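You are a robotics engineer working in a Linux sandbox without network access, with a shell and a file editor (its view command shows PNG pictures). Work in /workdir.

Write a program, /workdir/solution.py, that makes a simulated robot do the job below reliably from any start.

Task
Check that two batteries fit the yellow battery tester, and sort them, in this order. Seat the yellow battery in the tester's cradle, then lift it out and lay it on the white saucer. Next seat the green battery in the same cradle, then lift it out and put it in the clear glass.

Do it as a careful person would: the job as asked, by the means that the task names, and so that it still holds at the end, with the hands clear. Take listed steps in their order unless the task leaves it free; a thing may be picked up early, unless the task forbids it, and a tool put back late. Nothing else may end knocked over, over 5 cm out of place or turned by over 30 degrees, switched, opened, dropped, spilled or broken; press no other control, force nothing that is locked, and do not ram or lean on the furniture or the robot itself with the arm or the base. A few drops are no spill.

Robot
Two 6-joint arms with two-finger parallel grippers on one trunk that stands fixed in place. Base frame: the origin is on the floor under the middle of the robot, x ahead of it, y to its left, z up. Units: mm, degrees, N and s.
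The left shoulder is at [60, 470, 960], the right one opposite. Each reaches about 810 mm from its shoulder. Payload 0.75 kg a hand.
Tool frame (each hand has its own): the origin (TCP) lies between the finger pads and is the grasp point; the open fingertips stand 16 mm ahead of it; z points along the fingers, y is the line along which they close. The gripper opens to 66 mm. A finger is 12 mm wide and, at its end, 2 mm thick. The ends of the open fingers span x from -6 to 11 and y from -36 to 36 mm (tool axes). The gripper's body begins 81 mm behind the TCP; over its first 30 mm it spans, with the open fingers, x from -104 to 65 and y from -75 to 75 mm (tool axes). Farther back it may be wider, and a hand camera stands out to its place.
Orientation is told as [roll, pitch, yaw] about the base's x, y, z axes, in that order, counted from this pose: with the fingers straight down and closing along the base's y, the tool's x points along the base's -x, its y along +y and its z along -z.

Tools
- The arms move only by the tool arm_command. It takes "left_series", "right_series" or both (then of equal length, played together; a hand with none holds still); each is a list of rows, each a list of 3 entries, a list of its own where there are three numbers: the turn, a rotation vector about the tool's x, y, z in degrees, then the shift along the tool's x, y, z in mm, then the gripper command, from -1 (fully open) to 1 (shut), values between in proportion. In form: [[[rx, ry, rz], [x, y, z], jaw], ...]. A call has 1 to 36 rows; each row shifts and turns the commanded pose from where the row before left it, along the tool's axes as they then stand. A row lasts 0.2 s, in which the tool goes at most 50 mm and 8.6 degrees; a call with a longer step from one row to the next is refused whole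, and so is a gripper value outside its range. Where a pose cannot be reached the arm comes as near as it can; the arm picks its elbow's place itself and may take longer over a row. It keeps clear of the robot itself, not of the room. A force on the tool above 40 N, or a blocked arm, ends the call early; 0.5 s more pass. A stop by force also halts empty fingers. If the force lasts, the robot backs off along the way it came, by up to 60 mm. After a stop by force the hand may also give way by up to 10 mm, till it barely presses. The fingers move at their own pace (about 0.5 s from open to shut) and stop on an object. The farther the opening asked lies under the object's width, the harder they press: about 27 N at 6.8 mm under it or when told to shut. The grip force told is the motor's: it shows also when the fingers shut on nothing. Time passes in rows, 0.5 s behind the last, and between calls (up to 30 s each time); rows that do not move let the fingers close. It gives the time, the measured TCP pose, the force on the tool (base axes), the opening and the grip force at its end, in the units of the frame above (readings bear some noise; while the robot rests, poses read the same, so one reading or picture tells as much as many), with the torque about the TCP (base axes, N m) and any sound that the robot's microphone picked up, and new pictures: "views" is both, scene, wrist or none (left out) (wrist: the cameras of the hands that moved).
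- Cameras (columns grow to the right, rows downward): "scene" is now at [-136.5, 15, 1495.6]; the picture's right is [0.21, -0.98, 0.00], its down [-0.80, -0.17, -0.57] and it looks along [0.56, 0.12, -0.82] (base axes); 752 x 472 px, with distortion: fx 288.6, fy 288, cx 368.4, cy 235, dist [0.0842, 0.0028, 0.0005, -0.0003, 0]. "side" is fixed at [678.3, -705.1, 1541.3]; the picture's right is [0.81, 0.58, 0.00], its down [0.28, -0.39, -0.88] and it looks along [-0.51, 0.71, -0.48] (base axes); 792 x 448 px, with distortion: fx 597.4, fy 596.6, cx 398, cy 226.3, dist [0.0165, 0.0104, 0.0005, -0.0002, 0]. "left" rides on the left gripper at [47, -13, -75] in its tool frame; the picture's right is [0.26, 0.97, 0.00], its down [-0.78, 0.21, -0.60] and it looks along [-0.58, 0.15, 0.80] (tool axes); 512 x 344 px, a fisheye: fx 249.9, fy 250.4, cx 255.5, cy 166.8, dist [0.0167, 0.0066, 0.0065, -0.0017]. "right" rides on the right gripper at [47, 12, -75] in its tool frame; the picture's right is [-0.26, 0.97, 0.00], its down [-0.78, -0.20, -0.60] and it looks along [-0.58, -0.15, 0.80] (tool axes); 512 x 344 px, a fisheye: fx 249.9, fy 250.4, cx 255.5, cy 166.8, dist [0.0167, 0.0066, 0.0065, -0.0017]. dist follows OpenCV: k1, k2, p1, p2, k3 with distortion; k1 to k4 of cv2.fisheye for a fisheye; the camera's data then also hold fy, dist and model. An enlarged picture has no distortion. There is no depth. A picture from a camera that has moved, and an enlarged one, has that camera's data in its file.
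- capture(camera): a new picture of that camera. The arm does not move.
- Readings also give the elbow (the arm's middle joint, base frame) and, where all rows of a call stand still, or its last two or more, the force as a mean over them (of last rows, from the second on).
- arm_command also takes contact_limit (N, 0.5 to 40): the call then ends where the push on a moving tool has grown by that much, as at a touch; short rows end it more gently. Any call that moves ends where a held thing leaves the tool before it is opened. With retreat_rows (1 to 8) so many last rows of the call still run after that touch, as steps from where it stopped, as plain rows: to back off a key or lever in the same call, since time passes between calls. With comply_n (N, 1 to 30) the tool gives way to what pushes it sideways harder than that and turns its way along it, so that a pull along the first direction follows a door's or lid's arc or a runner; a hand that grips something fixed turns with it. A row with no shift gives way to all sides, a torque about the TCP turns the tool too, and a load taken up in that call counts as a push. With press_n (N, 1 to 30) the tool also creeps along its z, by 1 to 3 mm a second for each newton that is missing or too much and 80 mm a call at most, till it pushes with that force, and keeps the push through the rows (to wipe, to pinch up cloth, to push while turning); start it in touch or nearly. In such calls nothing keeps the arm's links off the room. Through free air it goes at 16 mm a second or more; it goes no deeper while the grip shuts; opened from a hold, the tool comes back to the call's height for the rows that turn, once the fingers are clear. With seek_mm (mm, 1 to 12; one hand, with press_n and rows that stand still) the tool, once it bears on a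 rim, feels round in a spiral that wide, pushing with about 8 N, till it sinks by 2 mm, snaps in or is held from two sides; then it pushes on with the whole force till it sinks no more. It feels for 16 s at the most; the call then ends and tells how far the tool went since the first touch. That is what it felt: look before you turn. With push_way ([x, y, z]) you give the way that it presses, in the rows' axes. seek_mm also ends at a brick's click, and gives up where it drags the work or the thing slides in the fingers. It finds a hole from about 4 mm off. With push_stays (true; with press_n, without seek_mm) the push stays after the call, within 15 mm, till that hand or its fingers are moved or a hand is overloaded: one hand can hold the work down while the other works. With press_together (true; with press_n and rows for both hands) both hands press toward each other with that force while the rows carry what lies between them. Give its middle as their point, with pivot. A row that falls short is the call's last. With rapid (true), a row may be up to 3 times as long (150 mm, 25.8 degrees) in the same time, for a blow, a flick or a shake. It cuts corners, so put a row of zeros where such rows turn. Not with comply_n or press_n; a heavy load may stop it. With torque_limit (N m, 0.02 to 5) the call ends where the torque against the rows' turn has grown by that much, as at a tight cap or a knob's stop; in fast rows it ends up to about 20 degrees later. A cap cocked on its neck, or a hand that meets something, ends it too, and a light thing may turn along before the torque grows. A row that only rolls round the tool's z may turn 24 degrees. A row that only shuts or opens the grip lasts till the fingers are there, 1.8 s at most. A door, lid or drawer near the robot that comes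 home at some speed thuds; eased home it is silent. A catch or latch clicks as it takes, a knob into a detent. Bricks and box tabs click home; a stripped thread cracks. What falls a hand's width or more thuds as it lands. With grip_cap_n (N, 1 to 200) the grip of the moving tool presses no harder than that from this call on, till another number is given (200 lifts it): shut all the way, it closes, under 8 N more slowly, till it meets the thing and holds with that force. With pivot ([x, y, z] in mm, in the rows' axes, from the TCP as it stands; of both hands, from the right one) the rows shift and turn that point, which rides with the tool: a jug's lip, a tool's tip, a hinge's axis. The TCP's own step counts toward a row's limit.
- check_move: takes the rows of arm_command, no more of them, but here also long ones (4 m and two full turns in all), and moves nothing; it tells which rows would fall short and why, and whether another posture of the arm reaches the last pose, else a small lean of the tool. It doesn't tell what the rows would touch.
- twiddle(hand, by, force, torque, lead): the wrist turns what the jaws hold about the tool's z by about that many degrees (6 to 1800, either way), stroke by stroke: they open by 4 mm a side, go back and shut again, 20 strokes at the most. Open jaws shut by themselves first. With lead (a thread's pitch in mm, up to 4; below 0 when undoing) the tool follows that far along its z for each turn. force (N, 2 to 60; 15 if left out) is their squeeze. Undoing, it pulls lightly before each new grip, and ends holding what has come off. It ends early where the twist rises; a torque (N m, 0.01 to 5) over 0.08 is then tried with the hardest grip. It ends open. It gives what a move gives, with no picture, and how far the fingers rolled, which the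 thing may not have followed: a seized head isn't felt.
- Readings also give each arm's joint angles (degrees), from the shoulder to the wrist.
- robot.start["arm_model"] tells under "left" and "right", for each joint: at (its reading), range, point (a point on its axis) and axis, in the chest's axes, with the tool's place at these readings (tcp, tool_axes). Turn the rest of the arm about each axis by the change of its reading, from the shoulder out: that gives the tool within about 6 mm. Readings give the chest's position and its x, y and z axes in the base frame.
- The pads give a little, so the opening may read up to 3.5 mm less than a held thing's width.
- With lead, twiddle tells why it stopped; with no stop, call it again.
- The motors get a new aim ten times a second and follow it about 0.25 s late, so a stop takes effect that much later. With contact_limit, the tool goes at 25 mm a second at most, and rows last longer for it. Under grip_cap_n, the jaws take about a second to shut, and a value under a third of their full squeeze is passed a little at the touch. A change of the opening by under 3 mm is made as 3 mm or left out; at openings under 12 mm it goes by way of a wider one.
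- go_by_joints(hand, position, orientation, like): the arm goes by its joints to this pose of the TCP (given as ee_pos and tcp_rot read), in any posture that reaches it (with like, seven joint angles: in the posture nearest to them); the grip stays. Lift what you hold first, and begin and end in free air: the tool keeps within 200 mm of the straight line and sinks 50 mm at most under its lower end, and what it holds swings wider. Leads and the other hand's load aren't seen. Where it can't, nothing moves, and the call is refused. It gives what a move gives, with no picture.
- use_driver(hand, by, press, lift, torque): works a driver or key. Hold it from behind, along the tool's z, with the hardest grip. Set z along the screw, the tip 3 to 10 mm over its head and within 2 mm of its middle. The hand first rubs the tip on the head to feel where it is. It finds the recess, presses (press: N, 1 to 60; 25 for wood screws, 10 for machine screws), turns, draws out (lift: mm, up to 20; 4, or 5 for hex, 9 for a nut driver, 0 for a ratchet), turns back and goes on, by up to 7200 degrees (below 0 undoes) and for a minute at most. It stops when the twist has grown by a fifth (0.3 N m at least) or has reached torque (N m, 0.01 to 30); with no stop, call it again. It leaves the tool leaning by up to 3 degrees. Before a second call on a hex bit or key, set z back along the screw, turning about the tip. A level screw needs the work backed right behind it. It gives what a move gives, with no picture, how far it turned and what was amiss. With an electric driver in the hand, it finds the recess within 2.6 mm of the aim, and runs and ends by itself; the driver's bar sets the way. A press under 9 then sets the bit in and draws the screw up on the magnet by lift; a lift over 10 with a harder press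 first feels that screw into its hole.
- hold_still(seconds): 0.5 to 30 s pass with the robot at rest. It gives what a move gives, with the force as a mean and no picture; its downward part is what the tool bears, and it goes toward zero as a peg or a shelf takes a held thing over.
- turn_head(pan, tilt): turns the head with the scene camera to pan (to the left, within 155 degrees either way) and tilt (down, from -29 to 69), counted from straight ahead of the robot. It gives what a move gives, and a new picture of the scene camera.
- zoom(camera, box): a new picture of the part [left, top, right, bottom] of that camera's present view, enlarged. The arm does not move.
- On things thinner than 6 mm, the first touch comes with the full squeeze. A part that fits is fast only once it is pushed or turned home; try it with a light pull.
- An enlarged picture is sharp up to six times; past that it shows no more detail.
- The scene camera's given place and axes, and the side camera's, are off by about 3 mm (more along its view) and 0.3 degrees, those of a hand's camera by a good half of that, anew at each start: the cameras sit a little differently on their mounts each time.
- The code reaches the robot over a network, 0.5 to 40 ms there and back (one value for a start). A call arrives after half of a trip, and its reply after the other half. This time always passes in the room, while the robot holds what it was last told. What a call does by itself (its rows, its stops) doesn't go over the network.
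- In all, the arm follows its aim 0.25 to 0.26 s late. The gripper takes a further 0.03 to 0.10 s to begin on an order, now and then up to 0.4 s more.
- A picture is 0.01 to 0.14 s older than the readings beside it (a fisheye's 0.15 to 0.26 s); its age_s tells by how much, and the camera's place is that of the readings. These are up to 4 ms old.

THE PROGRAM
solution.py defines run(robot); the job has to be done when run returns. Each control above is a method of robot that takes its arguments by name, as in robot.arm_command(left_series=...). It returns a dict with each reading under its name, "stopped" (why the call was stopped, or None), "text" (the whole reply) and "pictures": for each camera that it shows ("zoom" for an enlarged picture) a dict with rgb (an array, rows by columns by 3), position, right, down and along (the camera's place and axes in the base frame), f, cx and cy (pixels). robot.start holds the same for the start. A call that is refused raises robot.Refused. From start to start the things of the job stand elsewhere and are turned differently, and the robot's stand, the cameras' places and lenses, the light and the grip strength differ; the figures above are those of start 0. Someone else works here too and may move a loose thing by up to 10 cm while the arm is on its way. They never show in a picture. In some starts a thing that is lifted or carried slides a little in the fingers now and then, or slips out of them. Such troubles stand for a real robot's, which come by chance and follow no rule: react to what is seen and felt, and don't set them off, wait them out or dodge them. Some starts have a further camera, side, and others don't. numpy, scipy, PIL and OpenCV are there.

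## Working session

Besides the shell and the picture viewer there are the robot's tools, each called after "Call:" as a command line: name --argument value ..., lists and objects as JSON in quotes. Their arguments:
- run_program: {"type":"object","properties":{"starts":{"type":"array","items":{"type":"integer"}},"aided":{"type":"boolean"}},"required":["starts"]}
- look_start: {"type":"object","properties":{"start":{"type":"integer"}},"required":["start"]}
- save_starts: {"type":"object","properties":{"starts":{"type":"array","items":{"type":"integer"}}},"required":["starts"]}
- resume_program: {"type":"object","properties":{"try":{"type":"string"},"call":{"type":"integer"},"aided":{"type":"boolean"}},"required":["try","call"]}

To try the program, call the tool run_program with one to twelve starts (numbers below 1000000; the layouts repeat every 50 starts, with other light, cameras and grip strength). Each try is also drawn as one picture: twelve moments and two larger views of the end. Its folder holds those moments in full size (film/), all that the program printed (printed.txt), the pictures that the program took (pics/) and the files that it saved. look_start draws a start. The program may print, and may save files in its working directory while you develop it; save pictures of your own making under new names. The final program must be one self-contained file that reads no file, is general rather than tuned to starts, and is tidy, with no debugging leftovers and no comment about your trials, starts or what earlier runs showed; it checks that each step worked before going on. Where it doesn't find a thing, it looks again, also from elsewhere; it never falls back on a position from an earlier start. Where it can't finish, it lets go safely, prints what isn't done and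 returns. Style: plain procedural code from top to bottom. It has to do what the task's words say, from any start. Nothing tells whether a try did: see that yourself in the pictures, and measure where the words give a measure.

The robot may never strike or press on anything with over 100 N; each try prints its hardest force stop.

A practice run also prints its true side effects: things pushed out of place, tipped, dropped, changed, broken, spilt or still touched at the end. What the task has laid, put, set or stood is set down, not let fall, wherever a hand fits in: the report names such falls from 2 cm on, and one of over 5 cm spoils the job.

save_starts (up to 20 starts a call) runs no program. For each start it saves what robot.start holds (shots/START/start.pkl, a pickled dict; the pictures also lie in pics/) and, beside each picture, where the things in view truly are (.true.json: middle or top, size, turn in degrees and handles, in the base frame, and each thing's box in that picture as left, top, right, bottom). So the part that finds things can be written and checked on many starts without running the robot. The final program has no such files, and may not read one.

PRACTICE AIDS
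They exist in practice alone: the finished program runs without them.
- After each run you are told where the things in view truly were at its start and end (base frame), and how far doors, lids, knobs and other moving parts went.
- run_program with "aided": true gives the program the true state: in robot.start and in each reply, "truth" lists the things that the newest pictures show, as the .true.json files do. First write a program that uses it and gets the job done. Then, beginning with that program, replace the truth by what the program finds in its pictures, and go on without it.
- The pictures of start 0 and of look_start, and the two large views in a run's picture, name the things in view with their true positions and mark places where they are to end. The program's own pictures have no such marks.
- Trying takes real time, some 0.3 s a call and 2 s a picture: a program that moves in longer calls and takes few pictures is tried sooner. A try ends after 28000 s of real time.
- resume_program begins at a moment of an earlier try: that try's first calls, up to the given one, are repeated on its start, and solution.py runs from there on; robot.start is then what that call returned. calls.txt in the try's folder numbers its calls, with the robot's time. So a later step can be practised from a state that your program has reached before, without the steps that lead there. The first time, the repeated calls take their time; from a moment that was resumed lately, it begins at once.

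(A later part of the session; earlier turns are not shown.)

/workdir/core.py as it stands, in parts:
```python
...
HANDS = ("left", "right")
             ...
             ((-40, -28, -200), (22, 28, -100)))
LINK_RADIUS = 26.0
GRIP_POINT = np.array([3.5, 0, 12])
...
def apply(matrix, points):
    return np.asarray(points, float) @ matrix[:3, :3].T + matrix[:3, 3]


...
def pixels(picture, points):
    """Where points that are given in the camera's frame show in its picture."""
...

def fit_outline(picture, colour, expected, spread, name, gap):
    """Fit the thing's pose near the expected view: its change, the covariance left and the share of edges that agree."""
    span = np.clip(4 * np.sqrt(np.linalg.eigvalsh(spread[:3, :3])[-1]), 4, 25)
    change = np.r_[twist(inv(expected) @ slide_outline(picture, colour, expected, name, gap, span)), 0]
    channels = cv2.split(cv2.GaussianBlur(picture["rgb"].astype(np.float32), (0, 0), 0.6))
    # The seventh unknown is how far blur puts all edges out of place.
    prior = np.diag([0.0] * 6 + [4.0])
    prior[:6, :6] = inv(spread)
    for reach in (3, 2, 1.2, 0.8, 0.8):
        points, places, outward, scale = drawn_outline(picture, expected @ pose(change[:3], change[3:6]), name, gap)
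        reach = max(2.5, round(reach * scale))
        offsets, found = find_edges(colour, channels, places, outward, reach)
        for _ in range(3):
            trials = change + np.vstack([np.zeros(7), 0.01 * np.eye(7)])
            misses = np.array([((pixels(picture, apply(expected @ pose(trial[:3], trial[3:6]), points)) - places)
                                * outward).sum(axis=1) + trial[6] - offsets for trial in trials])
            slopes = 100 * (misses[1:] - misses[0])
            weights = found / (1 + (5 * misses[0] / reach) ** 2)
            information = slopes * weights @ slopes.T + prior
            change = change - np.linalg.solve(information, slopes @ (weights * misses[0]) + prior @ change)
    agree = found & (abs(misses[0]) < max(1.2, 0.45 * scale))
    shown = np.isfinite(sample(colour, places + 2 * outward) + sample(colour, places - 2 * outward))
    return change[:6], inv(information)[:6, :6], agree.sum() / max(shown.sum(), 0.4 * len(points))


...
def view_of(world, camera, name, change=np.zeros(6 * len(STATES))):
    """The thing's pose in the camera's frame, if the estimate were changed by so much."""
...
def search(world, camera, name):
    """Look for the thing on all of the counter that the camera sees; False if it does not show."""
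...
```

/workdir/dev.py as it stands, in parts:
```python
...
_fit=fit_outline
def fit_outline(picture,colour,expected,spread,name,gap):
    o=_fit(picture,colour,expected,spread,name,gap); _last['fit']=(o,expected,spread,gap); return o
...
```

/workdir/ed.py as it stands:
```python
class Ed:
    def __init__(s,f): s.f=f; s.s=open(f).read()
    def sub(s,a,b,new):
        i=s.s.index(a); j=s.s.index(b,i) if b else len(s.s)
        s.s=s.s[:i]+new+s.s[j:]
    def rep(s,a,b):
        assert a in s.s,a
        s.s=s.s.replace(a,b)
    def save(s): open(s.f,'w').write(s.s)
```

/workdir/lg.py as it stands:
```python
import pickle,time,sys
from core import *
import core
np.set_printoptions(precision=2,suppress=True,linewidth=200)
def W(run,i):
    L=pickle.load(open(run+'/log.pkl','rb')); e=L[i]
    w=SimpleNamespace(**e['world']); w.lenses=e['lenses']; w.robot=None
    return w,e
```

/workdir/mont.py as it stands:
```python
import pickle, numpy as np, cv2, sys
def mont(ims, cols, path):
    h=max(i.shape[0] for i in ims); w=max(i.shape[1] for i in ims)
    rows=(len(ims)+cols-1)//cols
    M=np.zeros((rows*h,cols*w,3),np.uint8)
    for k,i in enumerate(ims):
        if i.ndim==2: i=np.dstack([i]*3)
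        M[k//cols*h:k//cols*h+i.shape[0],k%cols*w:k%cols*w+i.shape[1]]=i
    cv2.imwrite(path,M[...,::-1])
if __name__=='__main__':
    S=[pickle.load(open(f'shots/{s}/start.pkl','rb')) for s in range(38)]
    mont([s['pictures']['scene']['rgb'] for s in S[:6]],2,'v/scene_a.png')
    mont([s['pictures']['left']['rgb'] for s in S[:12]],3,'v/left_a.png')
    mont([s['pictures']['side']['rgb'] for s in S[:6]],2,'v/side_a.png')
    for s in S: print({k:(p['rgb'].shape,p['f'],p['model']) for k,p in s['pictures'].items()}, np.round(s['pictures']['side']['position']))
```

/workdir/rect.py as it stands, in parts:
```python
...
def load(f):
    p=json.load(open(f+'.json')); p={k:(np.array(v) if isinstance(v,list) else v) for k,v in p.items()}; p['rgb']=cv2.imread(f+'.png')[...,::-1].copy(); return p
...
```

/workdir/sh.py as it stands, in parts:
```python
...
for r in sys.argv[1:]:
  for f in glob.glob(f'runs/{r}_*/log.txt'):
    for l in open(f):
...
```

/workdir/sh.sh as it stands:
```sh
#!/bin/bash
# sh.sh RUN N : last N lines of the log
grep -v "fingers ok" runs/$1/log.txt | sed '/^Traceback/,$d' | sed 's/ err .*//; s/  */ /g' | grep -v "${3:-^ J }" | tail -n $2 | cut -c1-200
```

View /workdir/v/a.png

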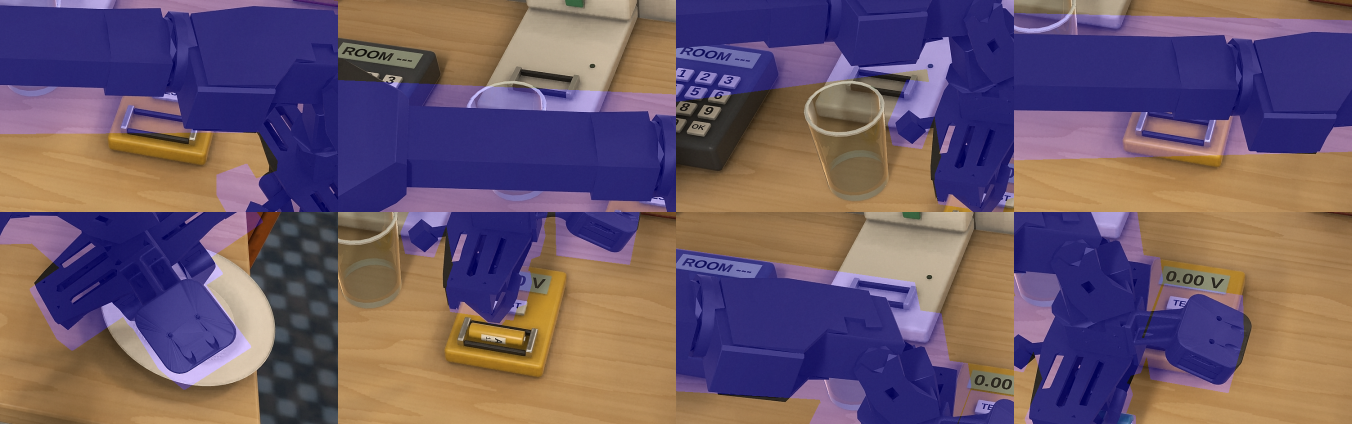

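```bash
cd /workdir && python - <<'E'
from ed import Ed
e=Ed('core.py')
e.rep('LINK_RADIUS = 26.0','LINK_RADIUS = 20.0')
e.rep('def fit_outline(picture, colour, expected, spread, name, gap):','def fit_outline(picture, colour, expected, spread, name, gap, least_shown):')
e.rep('0.4 * len(points))','least_shown * len(points))')
e.rep('fit_outline(picture, colour, expected, spread, name, gap)\n','fit_outline(picture, colour, expected, spread, name, gap, 0.4 if camera in HANDS else 0.7)\n')
e.save()
e=Ed('dev.py')
e.rep('spread,name,gap)','spread,name,gap,ls)')
e.save()
E
cat core.py dev.py > solution.py
```

```text
(no output)
```

Call:
run_program --starts '[9,21,27,33,37,7,8]'

```text
start 9: the program ran to its end; ended at 156 s after 118 calls; force stops 0; side effects: none; picture: runs/015_start9/film.png
truly, at the start (base frame, mm): rechargeable battery middle [227.0, 25.0, 887.0], turned -94.0 degrees; battery tester cradle top [352.0, 100.0, 898.0], turned 0.0 degrees; saucer middle [435.0, -126.0, 889.0], turned 101.0 degrees; rechargeable battery middle [250.0, 169.0, 887.0], turned -48.0 degrees; water glass middle [439.0, 233.0, 926.0], turned -32.0 degrees; battery test button middle [392.0, 100.0, 900.0], slid to -0.0 (shut 0.0, open 2.0); battery tester middle [390.0, 100.0, 893.0], turned -90.0 degrees; encoder enter key middle [404.0, 393.0, 917.0], slid to -0.0 (shut 0.0, open 2.0); encoder nine key middle [427.0, 393.0, 917.0], slid to -0.0 (shut 0.0, open 2.0); encoder zero key middle [404.0, 418.0, 917.0], slid to -0.0 (shut 0.0, open 2.0); returned key card middle [278.0, 410.0, 880.0], turned -98.0 degrees; encoder six key middle [450.0, 393.0, 917.0], slid to -0.0 (shut 0.0, open 2.0); encoder eight key middle [427.0, 418.0, 917.0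], slid to -0.0 (shut 0.0, open 2.0); encoder three key middle [473.0, 393.0, 917.0], slid to -0.0 (shut 0.0, open 2.0); encoder clear key middle [404.0, 443.0, 917.0], slid to -0.0 (shut 0.0, open 2.0); encoder five key middle [450.0, 418.0, 917.0], slid to -0.0 (shut 0.0, open 2.0)
truly, at the end (base frame, mm): rechargeable battery middle [430.0, -118.0, 892.0], turned -149.0 degrees; battery tester cradle top [352.0, 100.0, 898.0], turned 1.0 degrees; saucer middle [435.0, -126.0, 889.0], turned 100.0 degrees; rechargeable battery middle [438.0, 233.0, 908.0], turned -100.0 degrees; water glass middle [439.0, 233.0, 926.0], turned -32.0 degrees; encoder enter key middle [404.0, 393.0, 917.0], slid to -0.0 (shut 0.0, open 2.0); encoder zero key middle [404.0, 418.0, 917.0], slid to -0.0 (shut 0.0, open 2.0); encoder nine key middle [427.0, 393.0, 917.0], slid to -0.0 (shut 0.0, open 2.0); encoder clear key middle [404.0, 443.0, 917.0], slid to -0.0 (shut 0.0, open 2.0); encoder eight key middle [427.0, 418.0, 917.0], slid to -0.0 (shut 0.0, open 2.0); encoder six key middle [450.0, 393.0, 917.0], slid to -0.0 (shut 0.0, open 2.0); encoder seven key middle [427.0, 443.0, 917.0], slid to -0.0 (shut 0.0, open 2.0); returned key card middle [278.0, 410.0, 880.0], turned -98.0 degrees; encoder five key middle [450.0, 418.0, 917.0], slid to -0.0 (shut 0.0, open 2.0); encoder four key middle [450.0, 443.0, 917.0], slid to -0.0 (shut 0.0, open 2.0); encoder three key middle [473.0, 393.0, 917.0], slid to -0.0 (shut 0.0, open 2.0)
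truly, parts that move: battery test button slides from 0 (shut) to 2 (open) mm: -0 at the start, -0 to -0 on the way, -0 at the end; encoder enter key slides from 0 (shut) to 2 (open) mm: -0 at the start, -0 to -0 on the way, -0 at the end; encoder nine key slides from 0 (shut) to 2 (open) mm: -0 at the start, -0 to -0 on the way, -0 at the end; encoder zero key slides from 0 (shut) to 2 (open) mm: -0 at the start, -0 to -0 on the way, -0 at the end; encoder six key slides from 0 (shut) to 2 (open) mm: -0 at the start, -0 to -0 on the way, -0 at the end; encoder eight key slides from 0 (shut) to 2 (open) mm: -0 at the start, -0 to -0 on the way, -0 at the end; encoder three key slides from 0 (shut) to 2 (open) mm: -0 at the start, -0 to -0 on the way, -0 at the end; encoder clear key slides from 0 (shut) to 2 (open) mm: -0 at the start, -0 to -0 on the way, -0 at the end
Done

start 21: the program ran to its end; ended at 171 s after 135 calls; force stops 0; side effects: none; picture: runs/015_start21/film.png
truly, at the start (base frame, mm): rechargeable battery middle [362.0, -8.0, 887.0], turned -75.0 degrees; battery tester cradle top [402.0, 100.0, 898.0], turned 0.0 degrees; saucer middle [361.0, -182.0, 889.0], turned -97.0 degrees; rechargeable battery middle [317.0, 165.0, 887.0], turned -21.0 degrees; water glass middle [446.0, 248.0, 926.0], turned 59.0 degrees; battery test button middle [442.0, 100.0, 900.0], slid to -0.0 (shut 0.0, open 2.0); battery tester middle [440.0, 100.0, 893.0], turned -90.0 degrees; returned key card middle [328.0, 410.0, 880.0], turned -98.0 degrees; encoder enter key middle [454.0, 393.0, 917.0], slid to -0.0 (shut 0.0, open 2.0); encoder nine key middle [477.0, 393.0, 917.0], slid to -0.0 (shut 0.0, open 2.0); encoder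 zero key middle [454.0, 418.0, 917.0], slid to -0.0 (shut 0.0, open 2.0); encoder six key middle [500.0, 393.0, 917.0], slid to -0.0 (shut 0.0, open 2.0); encoder eight key middle [477.0, 418.0, 917.0], slid to -0.0 (shut 0.0, open 2.0); encoder clear key middle [454.0, 443.0, 917.0], slid to -0.0 (shut 0.0, open 2.0); encoder three key middle [523.0, 393.0, 917.0], slid to -0.0 (shut 0.0, open 2.0); encoder five key middle [500.0, 418.0, 917.0], slid to -0.0 (shut 0.0, open 2.0)
truly, at the end (base frame, mm): rechargeable battery middle [355.0, -170.0, 892.0], turned -148.0 degrees; battery tester cradle top [403.0, 100.0, 898.0], turned 0.0 degrees; saucer middle [361.0, -181.0, 889.0], turned -97.0 degrees; rechargeable battery middle [446.0, 248.0, 900.0], turned -76.0 degrees; water glass middle [446.0, 248.0, 926.0], turned 59.0 degrees; encoder enter key middle [454.0, 393.0, 917.0], slid to -0.0 (shut 0.0, open 2.0); returned key card middle [328.0, 410.0, 880.0], turned -98.0 degrees; encoder zero key middle [454.0, 418.0, 917.0], slid to -0.0 (shut 0.0, open 2.0); encoder clear key middle [454.0, 443.0, 917.0], slid to -0.0 (shut 0.0, open 2.0); encoder nine key middle [477.0, 393.0, 917.0], slid to -0.0 (shut 0.0, open 2.0); encoder eight key middle [477.0, 418.0, 917.0], slid to -0.0 (shut 0.0, open 2.0); encoder seven key middle [477.0, 443.0, 917.0], slid to -0.0 (shut 0.0, open 2.0); encoder six key middle [500.0, 393.0, 917.0], slid to -0.0 (shut 0.0, open 2.0); encoder five key middle [500.0, 418.0, 917.0], slid to -0.0 (shut 0.0, open 2.0); encoder four key middle [500.0, 443.0, 917.0], slid to -0.0 (shut 0.0, open 2.0); encoder three key middle [523.0, 393.0, 917.0], slid to -0.0 (shut 0.0, open 2.0)
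truly, parts that move: battery test button slides from 0 (shut) to 2 (open) mm: -0 at the start, -0 to -0 on the way, -0 at the end; encoder enter key slides from 0 (shut) to 2 (open) mm: -0 at the start, -0 to -0 on the way, -0 at the end; encoder nine key slides from 0 (shut) to 2 (open) mm: -0 at the start, -0 to -0 on the way, -0 at the end; encoder zero key slides from 0 (shut) to 2 (open) mm: -0 at the start, -0 to -0 on the way, -0 at the end; encoder six key slides from 0 (shut) to 2 (open) mm: -0 at the start, -0 to -0 on the way, -0 at the end; encoder eight key slides from 0 (shut) to 2 (open) mm: -0 at the start, -0 to -0 on the way, -0 at the end; encoder clear key slides from 0 (shut) to 2 (open) mm: -0 at the start, -0 to -0 on the way, -0 at the end; encoder three key slides from 0 (shut) to 2 (open) mm: -0 at the start, -0 to -0 on the way, -0 at the end
Trying again: the yellow battery did not go down into the cradle
Done

start 27: the program ran to its end; ended at 168 s after 141 calls; force stops 0; side effects: none; picture: runs/015_start27/film.png
truly, at the start (base frame, mm): rechargeable battery middle [281.0, 74.0, 887.0], turned 110.0 degrees; battery tester cradle top [402.0, 100.0, 898.0], turned 0.0 degrees; saucer middle [396.0, -195.0, 889.0], turned 89.0 degrees; rechargeable battery middle [293.0, 198.0, 887.0], turned -111.0 degrees; water glass middle [483.0, 256.0, 926.0], turned -80.0 degrees; battery test button middle [442.0, 100.0, 900.0], slid to -0.0 (shut 0.0, open 2.0); battery tester middle [440.0, 100.0, 893.0], turned -90.0 degrees; encoder enter key middle [454.0, 393.0, 917.0], slid to -0.0 (shut 0.0, open 2.0); returned key card middle [328.0, 410.0, 880.0], turned -98.0 degrees; encoder nine key middle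 [477.0, 393.0, 917.0], slid to -0.0 (shut 0.0, open 2.0); encoder zero key middle [454.0, 418.0, 917.0], slid to -0.0 (shut 0.0, open 2.0); encoder six key middle [500.0, 393.0, 917.0], slid to -0.0 (shut 0.0, open 2.0); encoder eight key middle [477.0, 418.0, 917.0], slid to -0.0 (shut 0.0, open 2.0); encoder clear key middle [454.0, 443.0, 917.0], slid to -0.0 (shut 0.0, open 2.0); encoder three key middle [523.0, 393.0, 917.0], slid to -0.0 (shut 0.0, open 2.0); encoder five key middle [500.0, 418.0, 917.0], slid to -0.0 (shut 0.0, open 2.0)
truly, at the end (base frame, mm): rechargeable battery middle [408.0, -220.0, 892.0], turned 28.0 degrees; battery tester cradle top [401.0, 100.0, 898.0], turned 0.0 degrees; saucer middle [396.0, -195.0, 889.0], turned 90.0 degrees; rechargeable battery middle [484.0, 256.0, 898.0], turned -116.0 degrees; water glass middle [483.0, 256.0, 926.0], turned -80.0 degrees; encoder enter key middle [454.0, 393.0, 917.0], slid to -0.0 (shut 0.0, open 2.0); returned key card middle [328.0, 410.0, 880.0], turned -98.0 degrees; encoder zero key middle [454.0, 418.0, 917.0], slid to -0.0 (shut 0.0, open 2.0); encoder clear key middle [454.0, 443.0, 917.0], slid to -0.0 (shut 0.0, open 2.0); encoder nine key middle [477.0, 393.0, 917.0], slid to -0.0 (shut 0.0, open 2.0); encoder eight key middle [477.0, 418.0, 917.0], slid to -0.0 (shut 0.0, open 2.0); encoder seven key middle [477.0, 443.0, 917.0], slid to -0.0 (shut 0.0, open 2.0); encoder six key middle [500.0, 393.0, 917.0], slid to -0.0 (shut 0.0, open 2.0); encoder five key middle [500.0, 418.0, 917.0], slid to -0.0 (shut 0.0, open 2.0); encoder four key middle [500.0, 443.0, 917.0], slid to -0.0 (shut 0.0, open 2.0); encoder three key middle [523.0, 393.0, 917.0], slid to -0.0 (shut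 0.0, open 2.0)
truly, parts that move: battery test button slides from 0 (shut) to 2 (open) mm: -0 at the start, -0 to -0 on the way, -0 at the end; encoder enter key slides from 0 (shut) to 2 (open) mm: -0 at the start, -0 to -0 on the way, -0 at the end; encoder nine key slides from 0 (shut) to 2 (open) mm: -0 at the start, -0 to -0 on the way, -0 at the end; encoder zero key slides from 0 (shut) to 2 (open) mm: -0 at the start, -0 to -0 on the way, -0 at the end; encoder six key slides from 0 (shut) to 2 (open) mm: -0 at the start, -0 to -0 on the way, -0 at the end; encoder eight key slides from 0 (shut) to 2 (open) mm: -0 at the start, -0 to -0 on the way, -0 at the end; encoder clear key slides from 0 (shut) to 2 (open) mm: -0 at the start, -0 to -0 on the way, -0 at the end; encoder three key slides from 0 (shut) to 2 (open) mm: -0 at the start, -0 to -0 on the way, -0 at the end
Done

start 33: the program ran to its end; ended at 173 s after 125 calls; force stops 0; side effects: none; picture: runs/015_start33/film.png
truly, at the start (base frame, mm): rechargeable battery middle [416.0, -3.0, 887.0], turned -113.0 degrees; battery tester cradle top [352.0, 100.0, 898.0], turned 0.0 degrees; saucer middle [343.0, -174.0, 889.0], turned -112.0 degrees; rechargeable battery middle [239.0, 73.0, 887.0], turned 91.0 degrees; water glass middle [309.0, 218.0, 926.0], turned -178.0 degrees; battery test button middle [392.0, 100.0, 900.0], slid to -0.0 (shut 0.0, open 2.0); battery tester middle [390.0, 100.0, 893.0], turned -90.0 degrees; encoder enter key middle [404.0, 393.0, 917.0], slid to -0.0 (shut 0.0, open 2.0); encoder nine key middle [427.0, 393.0, 917.0], slid to -0.0 (shut 0.0, open 2.0); encoder zero key middle [404.0, 418.0, 917.0], slid to -0.0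 (shut 0.0, open 2.0); encoder six key middle [450.0, 393.0, 917.0], slid to -0.0 (shut 0.0, open 2.0); encoder eight key middle [427.0, 418.0, 917.0], slid to -0.0 (shut 0.0, open 2.0); returned key card middle [278.0, 410.0, 880.0], turned -98.0 degrees; encoder three key middle [473.0, 393.0, 917.0], slid to -0.0 (shut 0.0, open 2.0); encoder five key middle [450.0, 418.0, 917.0], slid to -0.0 (shut 0.0, open 2.0); encoder clear key middle [404.0, 443.0, 917.0], slid to -0.0 (shut 0.0, open 2.0)
truly, at the end (base frame, mm): rechargeable battery middle [340.0, -172.0, 892.0], turned 20.0 degrees; battery tester cradle top [348.0, 100.0, 898.0], turned 0.0 degrees; saucer middle [343.0, -173.0, 889.0], turned -112.0 degrees; rechargeable battery middle [310.0, 217.0, 898.0], turned 105.0 degrees; water glass middle [309.0, 217.0, 926.0], turned -177.0 degrees; encoder enter key middle [404.0, 393.0, 917.0], slid to -0.0 (shut 0.0, open 2.0); encoder zero key middle [404.0, 418.0, 917.0], slid to -0.0 (shut 0.0, open 2.0); encoder nine key middle [427.0, 393.0, 917.0], slid to -0.0 (shut 0.0, open 2.0); encoder clear key middle [404.0, 443.0, 917.0], slid to -0.0 (shut 0.0, open 2.0); encoder eight key middle [427.0, 418.0, 917.0], slid to -0.0 (shut 0.0, open 2.0); encoder six key middle [450.0, 393.0, 917.0], slid to -0.0 (shut 0.0, open 2.0); encoder seven key middle [427.0, 443.0, 917.0], slid to -0.0 (shut 0.0, open 2.0); encoder five key middle [450.0, 418.0, 917.0], slid to -0.0 (shut 0.0, open 2.0); returned key card middle [278.0, 410.0, 880.0], turned -98.0 degrees; encoder three key middle [473.0, 393.0, 917.0], slid to -0.0 (shut 0.0, open 2.0); encoder four key middle [450.0, 443.0, 917.0], slid to -0.0 (shut 0.0, open 2.0)
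truly, parts that move: battery test button slides from 0 (shut) to 2 (open) mm: -0 at the start, -0 to -0 on the way, -0 at the end; encoder enter key slides from 0 (shut) to 2 (open) mm: -0 at the start, -0 to -0 on the way, -0 at the end; encoder nine key slides from 0 (shut) to 2 (open) mm: -0 at the start, -0 to -0 on the way, -0 at the end; encoder zero key slides from 0 (shut) to 2 (open) mm: -0 at the start, -0 to -0 on the way, -0 at the end; encoder six key slides from 0 (shut) to 2 (open) mm: -0 at the start, -0 to -0 on the way, -0 at the end; encoder eight key slides from 0 (shut) to 2 (open) mm: -0 at the start, -0 to -0 on the way, -0 at the end; encoder three key slides from 0 (shut) to 2 (open) mm: -0 at the start, -0 to -0 on the way, -0 at the end; encoder five key slides from 0 (shut) to 2 (open) mm: -0 at the start, -0 to -0 on the way, -0 at the end
Done

start 37: the program ran to its end; ended at 158 s after 121 calls; force stops 0; side effects: none; picture: runs/015_start37/film.png
truly, at the start (base frame, mm): rechargeable battery middle [324.0, 179.0, 887.0], turned -47.0 degrees; battery tester cradle top [402.0, 150.0, 898.0], turned 0.0 degrees; saucer middle [462.0, -122.0, 889.0], turned -60.0 degrees; rechargeable battery middle [345.0, 253.0, 887.0], turned -91.0 degrees; water glass middle [453.0, 252.0, 926.0], turned 79.0 degrees; encoder enter key middle [454.0, 443.0, 917.0], slid to -0.0 (shut 0.0, open 2.0); encoder zero key middle [454.0, 468.0, 917.0], slid to -0.0 (shut 0.0, open 2.0); encoder nine key middle [477.0, 443.0, 917.0], slid to -0.0 (shut 0.0, open 2.0); returned key card middle [328.0, 460.0, 880.0], turned -98.0 degrees; encoder clear key middle [454.0, 493.0, 917.0], slid to -0.0 (shut 0.0, open 2.0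); encoder eight key middle [477.0, 468.0, 917.0], slid to -0.0 (shut 0.0, open 2.0); encoder six key middle [500.0, 443.0, 917.0], slid to -0.0 (shut 0.0, open 2.0); encoder seven key middle [477.0, 493.0, 917.0], slid to -0.0 (shut 0.0, open 2.0); encoder five key middle [500.0, 468.0, 917.0], slid to -0.0 (shut 0.0, open 2.0); encoder three key middle [523.0, 443.0, 917.0], slid to -0.0 (shut 0.0, open 2.0); encoder four key middle [500.0, 493.0, 917.0], slid to -0.0 (shut 0.0, open 2.0)
truly, at the end (base frame, mm): rechargeable battery middle [457.0, -115.0, 892.0], turned 38.0 degrees; battery tester cradle top [400.0, 150.0, 898.0], turned 0.0 degrees; saucer middle [462.0, -122.0, 889.0], turned -60.0 degrees; rechargeable battery middle [452.0, 251.0, 898.0], turned -68.0 degrees; water glass middle [453.0, 252.0, 926.0], turned 79.0 degrees; encoder enter key middle [454.0, 443.0, 917.0], slid to -0.0 (shut 0.0, open 2.0); returned key card middle [328.0, 460.0, 880.0], turned -98.0 degrees; encoder zero key middle [454.0, 468.0, 917.0], slid to -0.0 (shut 0.0, open 2.0); encoder nine key middle [477.0, 443.0, 917.0], slid to -0.0 (shut 0.0, open 2.0); encoder clear key middle [454.0, 493.0, 917.0], slid to -0.0 (shut 0.0, open 2.0); encoder eight key middle [477.0, 468.0, 917.0], slid to -0.0 (shut 0.0, open 2.0); encoder six key middle [500.0, 443.0, 917.0], slid to -0.0 (shut 0.0, open 2.0); encoder seven key middle [477.0, 493.0, 917.0], slid to -0.0 (shut 0.0, open 2.0); encoder five key middle [500.0, 468.0, 917.0], slid to -0.0 (shut 0.0, open 2.0); encoder three key middle [523.0, 443.0, 917.0], slid to -0.0 (shut 0.0, open 2.0); encoder four key middle [500.0, 493.0, 917.0], slid to -0.0 (shut 0.0, open 2.0)
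truly, parts that move: encoder enter key slides from 0 (shut) to 2 (open) mm: -0 at the start, -0 to -0 on the way, -0 at the end; encoder zero key slides from 0 (shut) to 2 (open) mm: -0 at the start, -0 to -0 on the way, -0 at the end; encoder nine key slides from 0 (shut) to 2 (open) mm: -0 at the start, -0 to -0 on the way, -0 at the end; encoder clear key slides from 0 (shut) to 2 (open) mm: -0 at the start, -0 to -0 on the way, -0 at the end; encoder eight key slides from 0 (shut) to 2 (open) mm: -0 at the start, -0 to -0 on the way, -0 at the end; encoder six key slides from 0 (shut) to 2 (open) mm: -0 at the start, -0 to -0 on the way, -0 at the end; encoder seven key slides from 0 (shut) to 2 (open) mm: -0 at the start, -0 to -0 on the way, -0 at the end; encoder five key slides from 0 (shut) to 2 (open) mm: -0 at the start, -0 to -0 on the way, -0 at the end
Done

start 7: the program ran to its end; ended at 160 s after 122 calls; force stops 0; side effects: none; picture: runs/015_start7/film.png
truly, at the start (base frame, mm): rechargeable battery middle [226.0, 105.0, 887.0], turned -68.0 degrees; battery tester cradle top [352.0, 150.0, 898.0], turned 0.0 degrees; saucer middle [371.0, -110.0, 889.0], turned 86.0 degrees; rechargeable battery middle [424.0, 251.0, 887.0], turned 118.0 degrees; water glass middle [278.0, 344.0, 926.0], turned -103.0 degrees; encoder enter key middle [404.0, 443.0, 917.0], slid to -0.0 (shut 0.0, open 2.0); returned key card middle [278.0, 460.0, 880.0], turned -98.0 degrees; encoder zero key middle [404.0, 468.0, 917.0], slid to -0.0 (shut 0.0, open 2.0); encoder nine key middle [427.0, 443.0, 917.0], slid to -0.0 (shut 0.0, open 2.0); encoder eight key middle [427.0, 468.0, 917.0], slid to -0.0 (shut 0.0, open 2.0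); encoder clear key middle [404.0, 493.0, 917.0], slid to -0.0 (shut 0.0, open 2.0); encoder six key middle [450.0, 443.0, 917.0], slid to -0.0 (shut 0.0, open 2.0); encoder seven key middle [427.0, 493.0, 917.0], slid to -0.0 (shut 0.0, open 2.0); encoder five key middle [450.0, 468.0, 917.0], slid to -0.0 (shut 0.0, open 2.0); encoder three key middle [473.0, 443.0, 917.0], slid to -0.0 (shut 0.0, open 2.0); battery test button middle [392.0, 150.0, 900.0], slid to -0.0 (shut 0.0, open 2.0)
truly, at the end (base frame, mm): rechargeable battery middle [368.0, -107.0, 892.0], turned -150.0 degrees; battery tester cradle top [350.0, 150.0, 898.0], turned 0.0 degrees; saucer middle [371.0, -110.0, 889.0], turned 86.0 degrees; rechargeable battery middle [279.0, 343.0, 898.0], turned 39.0 degrees; water glass middle [278.0, 344.0, 926.0], turned -103.0 degrees; encoder enter key middle [404.0, 443.0, 917.0], slid to -0.0 (shut 0.0, open 2.0); encoder nine key middle [427.0, 443.0, 917.0], slid to -0.0 (shut 0.0, open 2.0); encoder zero key middle [404.0, 468.0, 917.0], slid to -0.0 (shut 0.0, open 2.0); encoder eight key middle [427.0, 468.0, 917.0], slid to -0.0 (shut 0.0, open 2.0); encoder six key middle [450.0, 443.0, 917.0], slid to -0.0 (shut 0.0, open 2.0); encoder clear key middle [404.0, 493.0, 917.0], slid to -0.0 (shut 0.0, open 2.0); returned key card middle [278.0, 460.0, 880.0], turned -98.0 degrees; encoder five key middle [450.0, 468.0, 917.0], slid to -0.0 (shut 0.0, open 2.0); encoder seven key middle [427.0, 493.0, 917.0], slid to -0.0 (shut 0.0, open 2.0); encoder three key middle [473.0, 443.0, 917.0], slid to -0.0 (shut 0.0, open 2.0); encoder four key middle [450.0, 493.0, 917.0], slid to -0.0 (shut 0.0, open 2.0)
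truly, parts that move: encoder enter key slides from 0 (shut) to 2 (open) mm: -0 at the start, -0 to -0 on the way, -0 at the end; encoder zero key slides from 0 (shut) to 2 (open) mm: -0 at the start, -0 to -0 on the way, -0 at the end; encoder nine key slides from 0 (shut) to 2 (open) mm: -0 at the start, -0 to -0 on the way, -0 at the end; encoder eight key slides from 0 (shut) to 2 (open) mm: -0 at the start, -0 to -0 on the way, -0 at the end; encoder clear key slides from 0 (shut) to 2 (open) mm: -0 at the start, -0 to -0 on the way, -0 at the end; encoder six key slides from 0 (shut) to 2 (open) mm: -0 at the start, -0 to -0 on the way, -0 at the end; encoder seven key slides from 0 (shut) to 2 (open) mm: -0 at the start, -0 to -0 on the way, -0 at the end; encoder five key slides from 0 (shut) to 2 (open) mm: -0 at the start, -0 to -0 on the way, -0 at the end
Done

start 8: the program ran to its end; ended at 150 s after 116 calls; force stops 0; side effects: none; picture: runs/015_start8/film.png
truly, at the start (base frame, mm): rechargeable battery middle [294.0, 224.0, 887.0], turned 125.0 degrees; battery tester cradle top [352.0, 200.0, 898.0], turned 0.0 degrees; saucer middle [409.0, 15.0, 889.0], turned -173.0 degrees; rechargeable battery middle [233.0, 211.0, 887.0], turned -72.0 degrees; water glass middle [366.0, 314.0, 926.0], turned 19.0 degrees; battery test button middle [392.0, 200.0, 900.0], slid to -0.0 (shut 0.0, open 2.0); battery tester middle [390.0, 200.0, 893.0], turned -90.0 degrees; encoder enter key middle [404.0, 493.0, 917.0], slid to -0.0 (shut 0.0, open 2.0); encoder nine key middle [427.0, 493.0, 917.0], slid to -0.0 (shut 0.0, open 2.0); returned key card middle [278.0, 510.0, 880.0], turned -98.0 degrees; encoder zero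 key middle [404.0, 518.0, 917.0], slid to -0.0 (shut 0.0, open 2.0); encoder six key middle [450.0, 493.0, 917.0], slid to -0.0 (shut 0.0, open 2.0); encoder eight key middle [427.0, 518.0, 917.0], slid to -0.0 (shut 0.0, open 2.0); encoder clear key middle [404.0, 543.0, 917.0], slid to -0.0 (shut 0.0, open 2.0); encoder three key middle [473.0, 493.0, 917.0], slid to -0.0 (shut 0.0, open 2.0); encoder five key middle [450.0, 518.0, 917.0], slid to -0.0 (shut 0.0, open 2.0)
truly, at the end (base frame, mm): rechargeable battery middle [410.0, 14.0, 892.0], turned 41.0 degrees; battery tester cradle top [349.0, 201.0, 898.0], turned 0.0 degrees; saucer middle [409.0, 15.0, 889.0], turned -173.0 degrees; rechargeable battery middle [367.0, 315.0, 901.0], turned -49.0 degrees; water glass middle [366.0, 314.0, 926.0], turned 19.0 degrees; encoder enter key middle [404.0, 493.0, 917.0], slid to -0.0 (shut 0.0, open 2.0); encoder nine key middle [427.0, 493.0, 917.0], slid to -0.0 (shut 0.0, open 2.0); encoder zero key middle [404.0, 518.0, 917.0], slid to -0.0 (shut 0.0, open 2.0); encoder six key middle [450.0, 493.0, 917.0], slid to -0.0 (shut 0.0, open 2.0); battery test button middle [389.0, 201.0, 900.0], slid to -0.0 (shut 0.0, open 2.0); encoder eight key middle [427.0, 518.0, 917.0], slid to -0.0 (shut 0.0, open 2.0); returned key card middle [278.0, 510.0, 880.0], turned -98.0 degrees; battery tester middle [387.0, 201.0, 893.0], turned -90.0 degrees; encoder clear key middle [404.0, 543.0, 917.0], slid to -0.0 (shut 0.0, open 2.0); encoder three key middle [473.0, 493.0, 917.0], slid to -0.0 (shut 0.0, open 2.0); encoder five key middle [450.0, 518.0, 917.0], slid to -0.0 (shut 0.0, open 2.0)
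truly, parts that move: battery test button slides from 0 (shut) to 2 (open) mm: -0 at the start, -0 to -0 on the way, -0 at the end; encoder enter key slides from 0 (shut) to 2 (open) mm: -0 at the start, -0 to -0 on the way, -0 at the end; encoder nine key slides from 0 (shut) to 2 (open) mm: -0 at the start, -0 to -0 on the way, -0 at the end; encoder zero key slides from 0 (shut) to 2 (open) mm: -0 at the start, -0 to -0 on the way, -0 at the end; encoder six key slides from 0 (shut) to 2 (open) mm: -0 at the start, -0 to -0 on the way, -0 at the end; encoder eight key slides from 0 (shut) to 2 (open) mm: -0 at the start, -0 to -0 on the way, -0 at the end; encoder clear key slides from 0 (shut) to 2 (open) mm: -0 at the start, -0 to -0 on the way, -0 at the end; encoder three key slides from 0 (shut) to 2 (open) mm: -0 at the start, -0 to -0 on the way, -0 at the end
Done
```

```bash
cd /workdir && cat > rep.py <<'E'
import re,glob,sys,numpy as np
for r in sys.argv[1:]:
  for f in sorted(glob.glob(f'runs/{r}_*/log.txt'),key=lambda f:int(re.search(r'start(\d+)',f)[1])):
    o=[];last=None;cur='';fm=0
    for l in open(f):
        if l.startswith('>> '):
            k=l.split()[1]
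            if k in('pick','seat','lay_on_saucer','put_in_glass'): cur=k
            if k=='recover': o.append('REC')
        m=re.match(r'\s+go \[.*?\] miss \[(.*?)\].* F (\d+)',l)
        if m: last=np.array(m[1].split(),float); fm=max(fm,int(m[2]))
        m=re.match(r'\s+gap 0 -> ([\d.]+)',l)
        if m: o.append('P(%.1f,%.0f)'%(np.hypot(*last[:2]),last[2])+('' if 12<float(m[1])<13.5 else 'g'+m[1]))
        m=re.search(r'RELEASE.* low ([\d.]+)',l)
        if m: o.append({'seat':'S','lay_on_saucer':'L','put_in_glass':'G'}[cur]+'(%.1f,h%.0f)'%(np.hypot(*last[:2]),float(m[1])-{'seat':898,'lay_on_saucer':885,'put_in_glass':892}[cur]))
    t=open(f).read()
    print(f[14:-8],' '.join(o),'F',fm,'search',t.count('>> search'),'hf',len(re.findall(r'left \w+( battery)? FAIL',t)))
E
cat > seatpic.py <<'E'
from lg import *
from mont import mont
import glob,re
ims=[]
for r in sys.argv[1:]:
  for f in sorted(glob.glob(f'runs/{r}_*/log.txt'),key=lambda f:int(re.search(r'start(\d+)',f)[1])):
    L=pickle.load(open(f[:-3]+'pkl','rb')); t=open(f).read()
    for m in re.finditer(r">> let_go [^\n]*23.0.*?M(\d+) scene (?:yellow|green) battery",t,re.S):
        e=L[int(m[1])]; w=SimpleNamespace(**e['world']); w.lenses=e['lenses']
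        c=pixels(e['picture'],apply(view_of(w,'scene','tester'),[(0,0,5)]))[0]
        im=cv2.getRectSubPix(e['picture']['rgb'],(200,110),tuple(map(float,c)))
        cv2.putText(im,f[14:-8],(3,14),0,.5,(255,255,255),1); ims.append(im)
mont(ims,6,'v/a.png')
E
python rep.py 014 015; python seatpic.py 014 015; grep -B14 "^Trying" runs/015_start21/log.txt | sed 's/ err .*//; s/  */ /g' | cut -c1-190
```

```text
1 P(0.4,2) S(0.6,h7) P(1.4,-3) L(1.8,h-1) P(1.1,1) S(0.1,h4) P(0.6,-4) G(0.7,h15) F 22 search 0 hf 0
2 P(1.7,2) S(0.8,h7) P(1.6,-4) L(2.2,h1) P(1.3,-1)g0.0 REC P(0.3,-1) REC P(0.9,-2) S(1.7,h2) P(1.2,-4) G(1.1,h17) F 30 search 0 hf 0
4 P(0.8,1) S(1.8,h6) P(1.8,-2) L(0.8,h4) P(0.0,1) S(0.7,h6) P(1.1,-4) G(1.7,h15) F 19 search 0 hf 0
6 P(1.6,1) S(1.5,h7) P(0.8,-3) L(3.0,h0) P(0.5,-0) S(1.1,h4) P(0.4,-3) G(0.3,h14) F 25 search 0 hf 1
7 P(0.3,-1) S(1.2,h4) P(1.1,-3) L(0.7,h5) P(1.0,-1) S(0.9,h4) P(1.2,-4) G(1.2,h13) F 26 search 8 hf 1
8 P(1.0,-1) S(1.4,h4) P(1.4,-3) L(1.1,h3) P(0.4,0) S(0.7,h5) P(1.6,-4) G(0.4,h13) F 21 search 8 hf 0
9 P(0.6,2) S(0.5,h8) P(0.7,-3) L(1.0,h7) P(0.3,-0) S(2.8,h6) P(1.1,-3) G(0.8,h17) F 20 search 9 hf 0
21 P(0.6,-1) REC S(1.4,h5) P(2.4,-5) L(1.6,h3) P(0.7,-0) S(1.5,h3) P(1.1,-3) G(0.9,h33) F 26 search 10 hf 1
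27 P(1.6,-1) S(1.5,h2) P(1.2,-3) L(1.0,h7) P(1.7,0) S(0.8,h4) P(2.9,-3) G(0.6,h12) F 41 search 14 hf 2
33 P(0.6,0) S(2.2,h5) P(1.3,-3) L(0.4,h0) P(1.5,-1) S(2.7,h5) P(0.9,-4) G(1.2,h22) F 23 search 9 hf 1
37 P(1.1,3) S(0.6,h5) P(0.9,-2) L(1.2,h6) P(0.9,-1) S(1.2,h2) P(0.9,-2) G(0.7,h24) F 29 search 9 hf 0
 choose left [ 0. -18. -98.] [ 44.3 26.9 79.1 7.8 67. -48. ] reach 503
>> travel ['left'] call 34
 J want [ 0. -0.59 -2.8 -0.06 3.39 0.18] off [ 0.02 0.12 -0.14 -0.01 -0.2 -0.06] lag [ 0.04 -2.34 -0.28 -0.1 -0.05 0.09] el 58 gap 12.5
 go [360.2 -4.3 930.9] miss [-0.5 1.1 0.2] tilt [-0.1 -0.2 0.1] F 9 c35
 J want [ -8.25 -16.75 27.52 4.32 -7.16 -24.97] off [ 0.01 -0.71 0.49 -0.1 -0.52 0.13] lag [-0.1 -1.64 -0.07 0.04 0.07 -0.07] el 86 gap 12.5
 M21 left tester ok share 0.90 chi 4 d [-0.3 -1.1 -0.7 -0.3 -0.3 -0.4] at [400.8 102.7 898. ]
 M22 left yellow battery ok share 0.96 chi 0 d [-0.6 -0.1 0.2 0. -0.5 0.4] at [ 3.3 -0. 12.8]
 J want [-3.99 6.33 -7.77 0.29 1.47 -3.99] off [-0.14 0.04 -0.26 0.42 0.38 -0.19] lag [ 0.04 0.53 -0.51 -0.38 0.1 0.12] el 78 gap 12.5
 go [401. 102.8 923.6] miss [ 0.2 0.2 -1.1] tilt [ 0.4 -0.2 -0.1] F 21 c38
 M23 left tester ok share 0.83 chi 3 d [-0.7 -0.8 0.5 0.1 -0. -0.1] at [401.3 102.3 898. ]
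 J want [ 0.27 1.68 0. -0.5 -0.34 0.1 ] off [ 0.14 -0.34 0.1 -0.42 -0.29 0.18] lag [ 0.2 0.87 -0.26 -0.17 -0.01 -0.01] el 78 gap 12.5
 go [401.4 102.6 909.4] miss [-0.7 0.3 -2.4] tilt [-0.5 0. 0.1] F 5 c40
 J want [-0.14 0.28 0. 0.43 0.17 -0.19] off [-0.11 0.43 -0.02 0.25 0.54 0.29] lag [ 0.02 0.43 -0.14 -0.21 -0.15 0.04] el 78 gap 12.5
 go [401.4 102.6 909.4] miss [ 1.6 -1.6 3.7] tilt [ 0.8 0.5 -0.5] F 21 c41
Trying again: the yellow battery did not go down into the cradle
```

View /workdir/v/a.png

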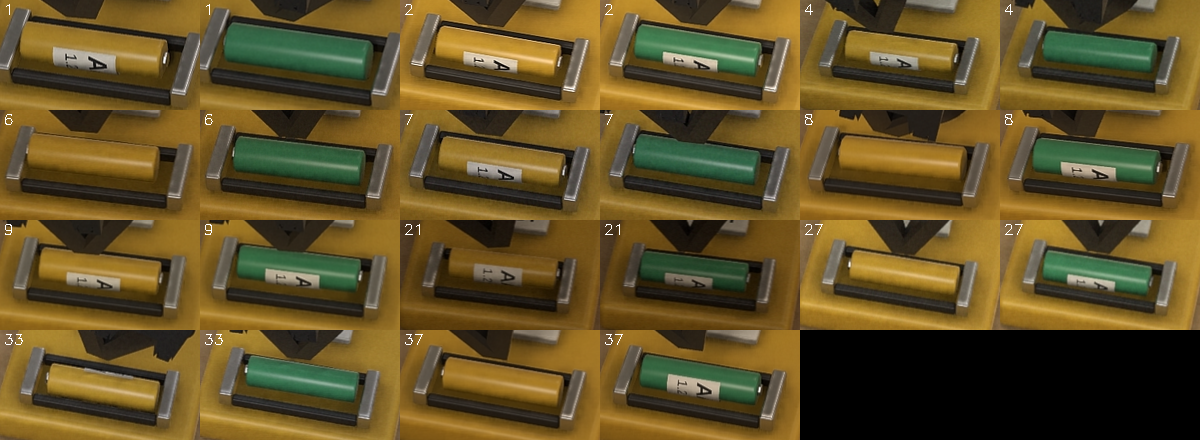

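```bash
cd /workdir && for s in 21 33 37; do ./sh.sh 015_start$s 400 | sed -n "/pick.*35/,/RELEASE/p" | grep -v "scene\|search\|travel\|left tester\|left glass"| sed 's/ tilt \[[^]]*\]//' | cut -c1-150; echo; done; ./sh.sh 015_start27 400 | sed -n "/lay_on/,/pick/p" | sed 's/ d \[[^]]*\]//; s/ tilt \[[^]]*\]//' | cut -c1-150
```

```text
>> pick ['left', 'green battery', 35] call 109
 choose left [ 0. -9. -100.] [ 44.4 27.3 78.3 3.7 71. -46.3] reach 505
 go [402.6 119.3 919.3] miss [-0.3 0.1 -0.4] F 13 c112
 go [402.5 119.2 904.3] miss [-0.7 0.9 -2.6] F 19 c114
 gap 0 -> 12.5 F 33.1
 go [403.7 118.2 936.9] miss [ 1. -1.1 4.8] F 17 c116
>> put_in_glass ['left', 'green battery'] call 117
 M66 left green battery ok share 1.00 chi 2 d [-1.2 0.1 1.4 0. -0.7 0.2] at [-11.1 -0. 15.9]
 choose left [ -7. 25. -97.] [ 33.6 24.8 76. -9.9 90.6 -40.5] reach 512
 go [402.6 119.3 992.1] miss [ 0.7 -0.2 0.7] F 9 c119
 M68 left green battery ok share 1.00 chi 1 d [-0.6 0.1 0.8 0. -0. 0.1] at [-11.4 -0. 16.2]
 go [440.4 263.3 998.5] miss [-0. -0.2 0.1] F 26 c122
 M70 left green battery ok share 1.04 chi 0 d [-0.4 0.1 0.6 0. -0.1 0. ] at [-11.5 0. 16.5]
 go [440.5 263.3 962.2] miss [-0.1 0.3 -0.1] F 8 c124
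 M72 left green battery ok share 1.04 chi 0 d [-0.3 0. 0.4 0. -0.2 0.1] at [-11.6 0. 16.7]
 go [440.6 263.2 947.2] miss [ 0.3 0.8 -1.5] F 4 c126
>> let_go ['left', 'green battery', 18.5] call 126
 RELEASE mid [443.6 249.7 939.9] low 924.6 axis [-23. 91. 35.] toolz [ -9. 26. -96.]

>> pick ['left', 'green battery', 35] call 97
 choose left [ -1. 26. -97.] [ 56.8 38.6 60.1 -7.9 94.1 -31.6] reach 552
 go [348.9 85. 920. ] miss [-0.1 1.2 0.7] F 14 c100
 go [348.9 84.9 919.2] miss [-0.1 -0. -0.3] F 6 c102
 go [348.9 84.9 905. ] miss [-0.3 0.8 -3.8] F 23 c103
 gap 0 -> 12.7 F 33.4
 go [349.8 84.3 938.7] miss [ 0.8 -0.6 3.1] F 8 c105
>> put_in_glass ['left', 'green battery'] call 106
 M59 left green battery ok share 1.02 chi 1 d [ 0.7 0.2 0.1 -0.1 -0.1 0.6] at [19.5 0.1 19.9]
 choose left [ 9. -33. -94.] [ 39.9 -6. 119.1 14.5 51.3 -42.7] reach 356
 go [349. 84.9 975.6] miss [-1.8 1.7 -1.8] F 8 c108
 M61 left green battery ok share 1.00 chi 1 d [ 0.1 -0. 0.3 -0.1 -1.5 0.8] at [19.6 0.1 20. ]
 go [ 310.3 208.1 1029.8] miss [-0. 1.7 4.9] F 8 c111
 go [ 310.3 208.1 1008.9] miss [-1. -0.8 0.4] F 7 c112
 M63 left green battery ok share 0.98 chi 0 d [ 0. 0. 0.1 -0.1 -0.5 0.2] at [19.6 0.1 20. ]
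 go [310.4 208. 961.6] miss [-0.4 0.9 -0.1] F 4 c114
 M65 left green battery ok share 0.72 chi 2 d [-0.3 0.2 1.4 -0. 0.1 0.1] at [19.2 0.1 20.3]
 go [310.3 208. 946.6] miss [-0.1 -1.2 -0.1] F 8 c116
>> let_go ['left', 'green battery', 18.5] call 116
 RELEASE mid [307.2 221.1 934. ] low 914.1 axis [-21. 80. -56.] toolz [ 6. -30. -95.]

>> pick ['left', 'green battery', 35] call 93
 choose left [ -0. 34. -94.] [ 49.8 38.1 61.7 -12.6 95.8 141. ] reach 548
 go [399.2 136.5 920.4] miss [-2. 0.3 0.1] F 5 c96
 go [399. 136.7 920.5] miss [ 0.2 -0.3 -0.2] F 2 c98
 go [399. 136.7 905.4] miss [-0.8 0.4 -2.5] F 10 c99
 gap 0 -> 12.7 F 33.0
 go [400.1 136.3 938.1] miss [0.7 0.2 3.4] F 11 c101
>> put_in_glass ['left', 'green battery'] call 102
 M58 left green battery ok share 0.71 chi 1 d [ 0.3 0.2 -0.8 0. -0.1 0. ] at [-10.8 0.1 21. ]
 choose left [ 13. -22. -97.] [ 25.6 12.2 95.2 9.7 60.4 141.6] reach 450
 go [ 399.4 136.1 1014.6] miss [ 1. 0.8 -2.9] F 29 c104
 M60 left green battery ok share 0.73 chi 0 d [ 0.5 0.1 -0.6 -0. 0. 0.1] at [-11. 0.1 21.4]
 go [ 457.2 243.6 1008.6] miss [-1.9 1. 0.4] F 7 c107
 M62 left green battery ok share 0.75 chi 0 d [ 0.4 0.1 -0.4 -0. -0.1 0.1] at [-11.1 0.2 21.6]
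 go [ 457.2 243.6 1008.3] miss [ 0.8 -0.1 0.5] F 7 c109
 go [457.2 243.6 962.2] miss [ 0.1 -0.4 -0.9] F 6 c110
 M64 left green battery ok share 0.68 chi 0 d [ 0.2 -0.1 -0.3 -0. 0.1 -0.1] at [-11.2 0.2 21.8]
 go [457.1 243.6 947.2] miss [-0.7 0. -0.9] F 5 c112
>> let_go ['left', 'green battery', 18.5] call 112
 RELEASE mid [451.6 253.8 935.2] low 915.5 axis [-42. 72. -56.] toolz [ 11. -21. -97.]

>> lay_on_saucer ['left', 'yellow battery'] call 55
 choose left [ 31. -63. -71.] [ 64.1 55.9 39.8 -0.6 39.4 -85.6] reach 587
>> travel ['left'] call 55
 go [394.9 98.5 951.7] miss [-1.3 1.3 -1.6] F 9 c56
 go [ 382.5 -184.9 935. ] miss [ 0.5 -1.7 9.5] F 41 c58
 M32 left saucer ok share 0.90 chi 3 at [ 389.6 -196.2 880. ]
 M33 left yellow battery ok share 0.73 chi 7 at [ 3.1 0.2 14.6]
 go [ 383.4 -185.8 909.7] miss [ 1.5 0.3 -6. ] F 34 c60
 go [ 383.4 -185.8 899.7] miss [-0.2 1. -1.8] F 23 c61
>> let_go ['left', 'yellow battery', 20.5] call 61
 RELEASE mid [ 384.1 -188.8 899.9] low 891.9 axis [88. 48. -5.] toolz [ 32. -65. -69.]
 gap 20.5 -> 20.8 F 0.1
 go [ 384.1 -187. 936.9] miss [-0.3 0.5 2.7] F 15 c63
>> sort_battery ['left', 'yellow battery', 'saucer'] call 63
 M34 scene saucer ok share 0.71 chi 0 at [ 389.7 -196. 880. ]
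 M35 scene tester FAIL share 0.09 chi 1 at [395. 99.2 898.1]
>> search ['scene', 'tester'] call 65
 M36 scene yellow battery FAIL share 0.00 chi 0 at [ 384.1 -188.8 891.9]
 M37 left yellow battery FAIL share 0.27 chi 42 at [ 384.1 -188.8 891.9]
>> search ['scene', 'yellow battery'] call 68
 M38 scene yellow battery FAIL share 0.37 chi 1 at [ 596. -263. 886.9]
 M39 scene yellow battery FAIL share 0.38 chi 2 at [ 505. -263. 886.9]
 M40 scene yellow battery FAIL share 0.40 chi 1 at [ 494. -258. 886.9]
 M41 scene yellow battery FAIL share 0.37 chi 1 at [ 482. -253. 886.9]
>> search ['left', 'yellow battery'] call 73
 M42 left yellow battery ok share 0.73 chi 5 at [ 403.3 -224.2 891.9]
>> sort_battery ['left', 'green battery', 'glass'] call 75
 M43 scene tester FAIL share 0.08 chi 0 at [395.1 99.3 898.1]
 M44 left tester FAIL share 0.08 chi 0 at [395.1 99.3 898.1]
>> search ['scene', 'tester'] call 77
>> search ['left', 'tester'] call 78
 choose left [ 0. 0. -100.] [ 55.2 16.5 64. -0. 99.5 -34.8] reach 543
>> travel ['left'] call 79
 M45 scene tester ok share 0.90 chi 0 at [393.2 99.3 898.1]
 M46 scene green battery ok share 0.78 chi 0 at [284.8 196.3 886.9]
 M47 scene glass ok share 0.69 chi 1 at [474.9 256.2 880. ]
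>> pick ['left', 'green battery', 0] call 83
```

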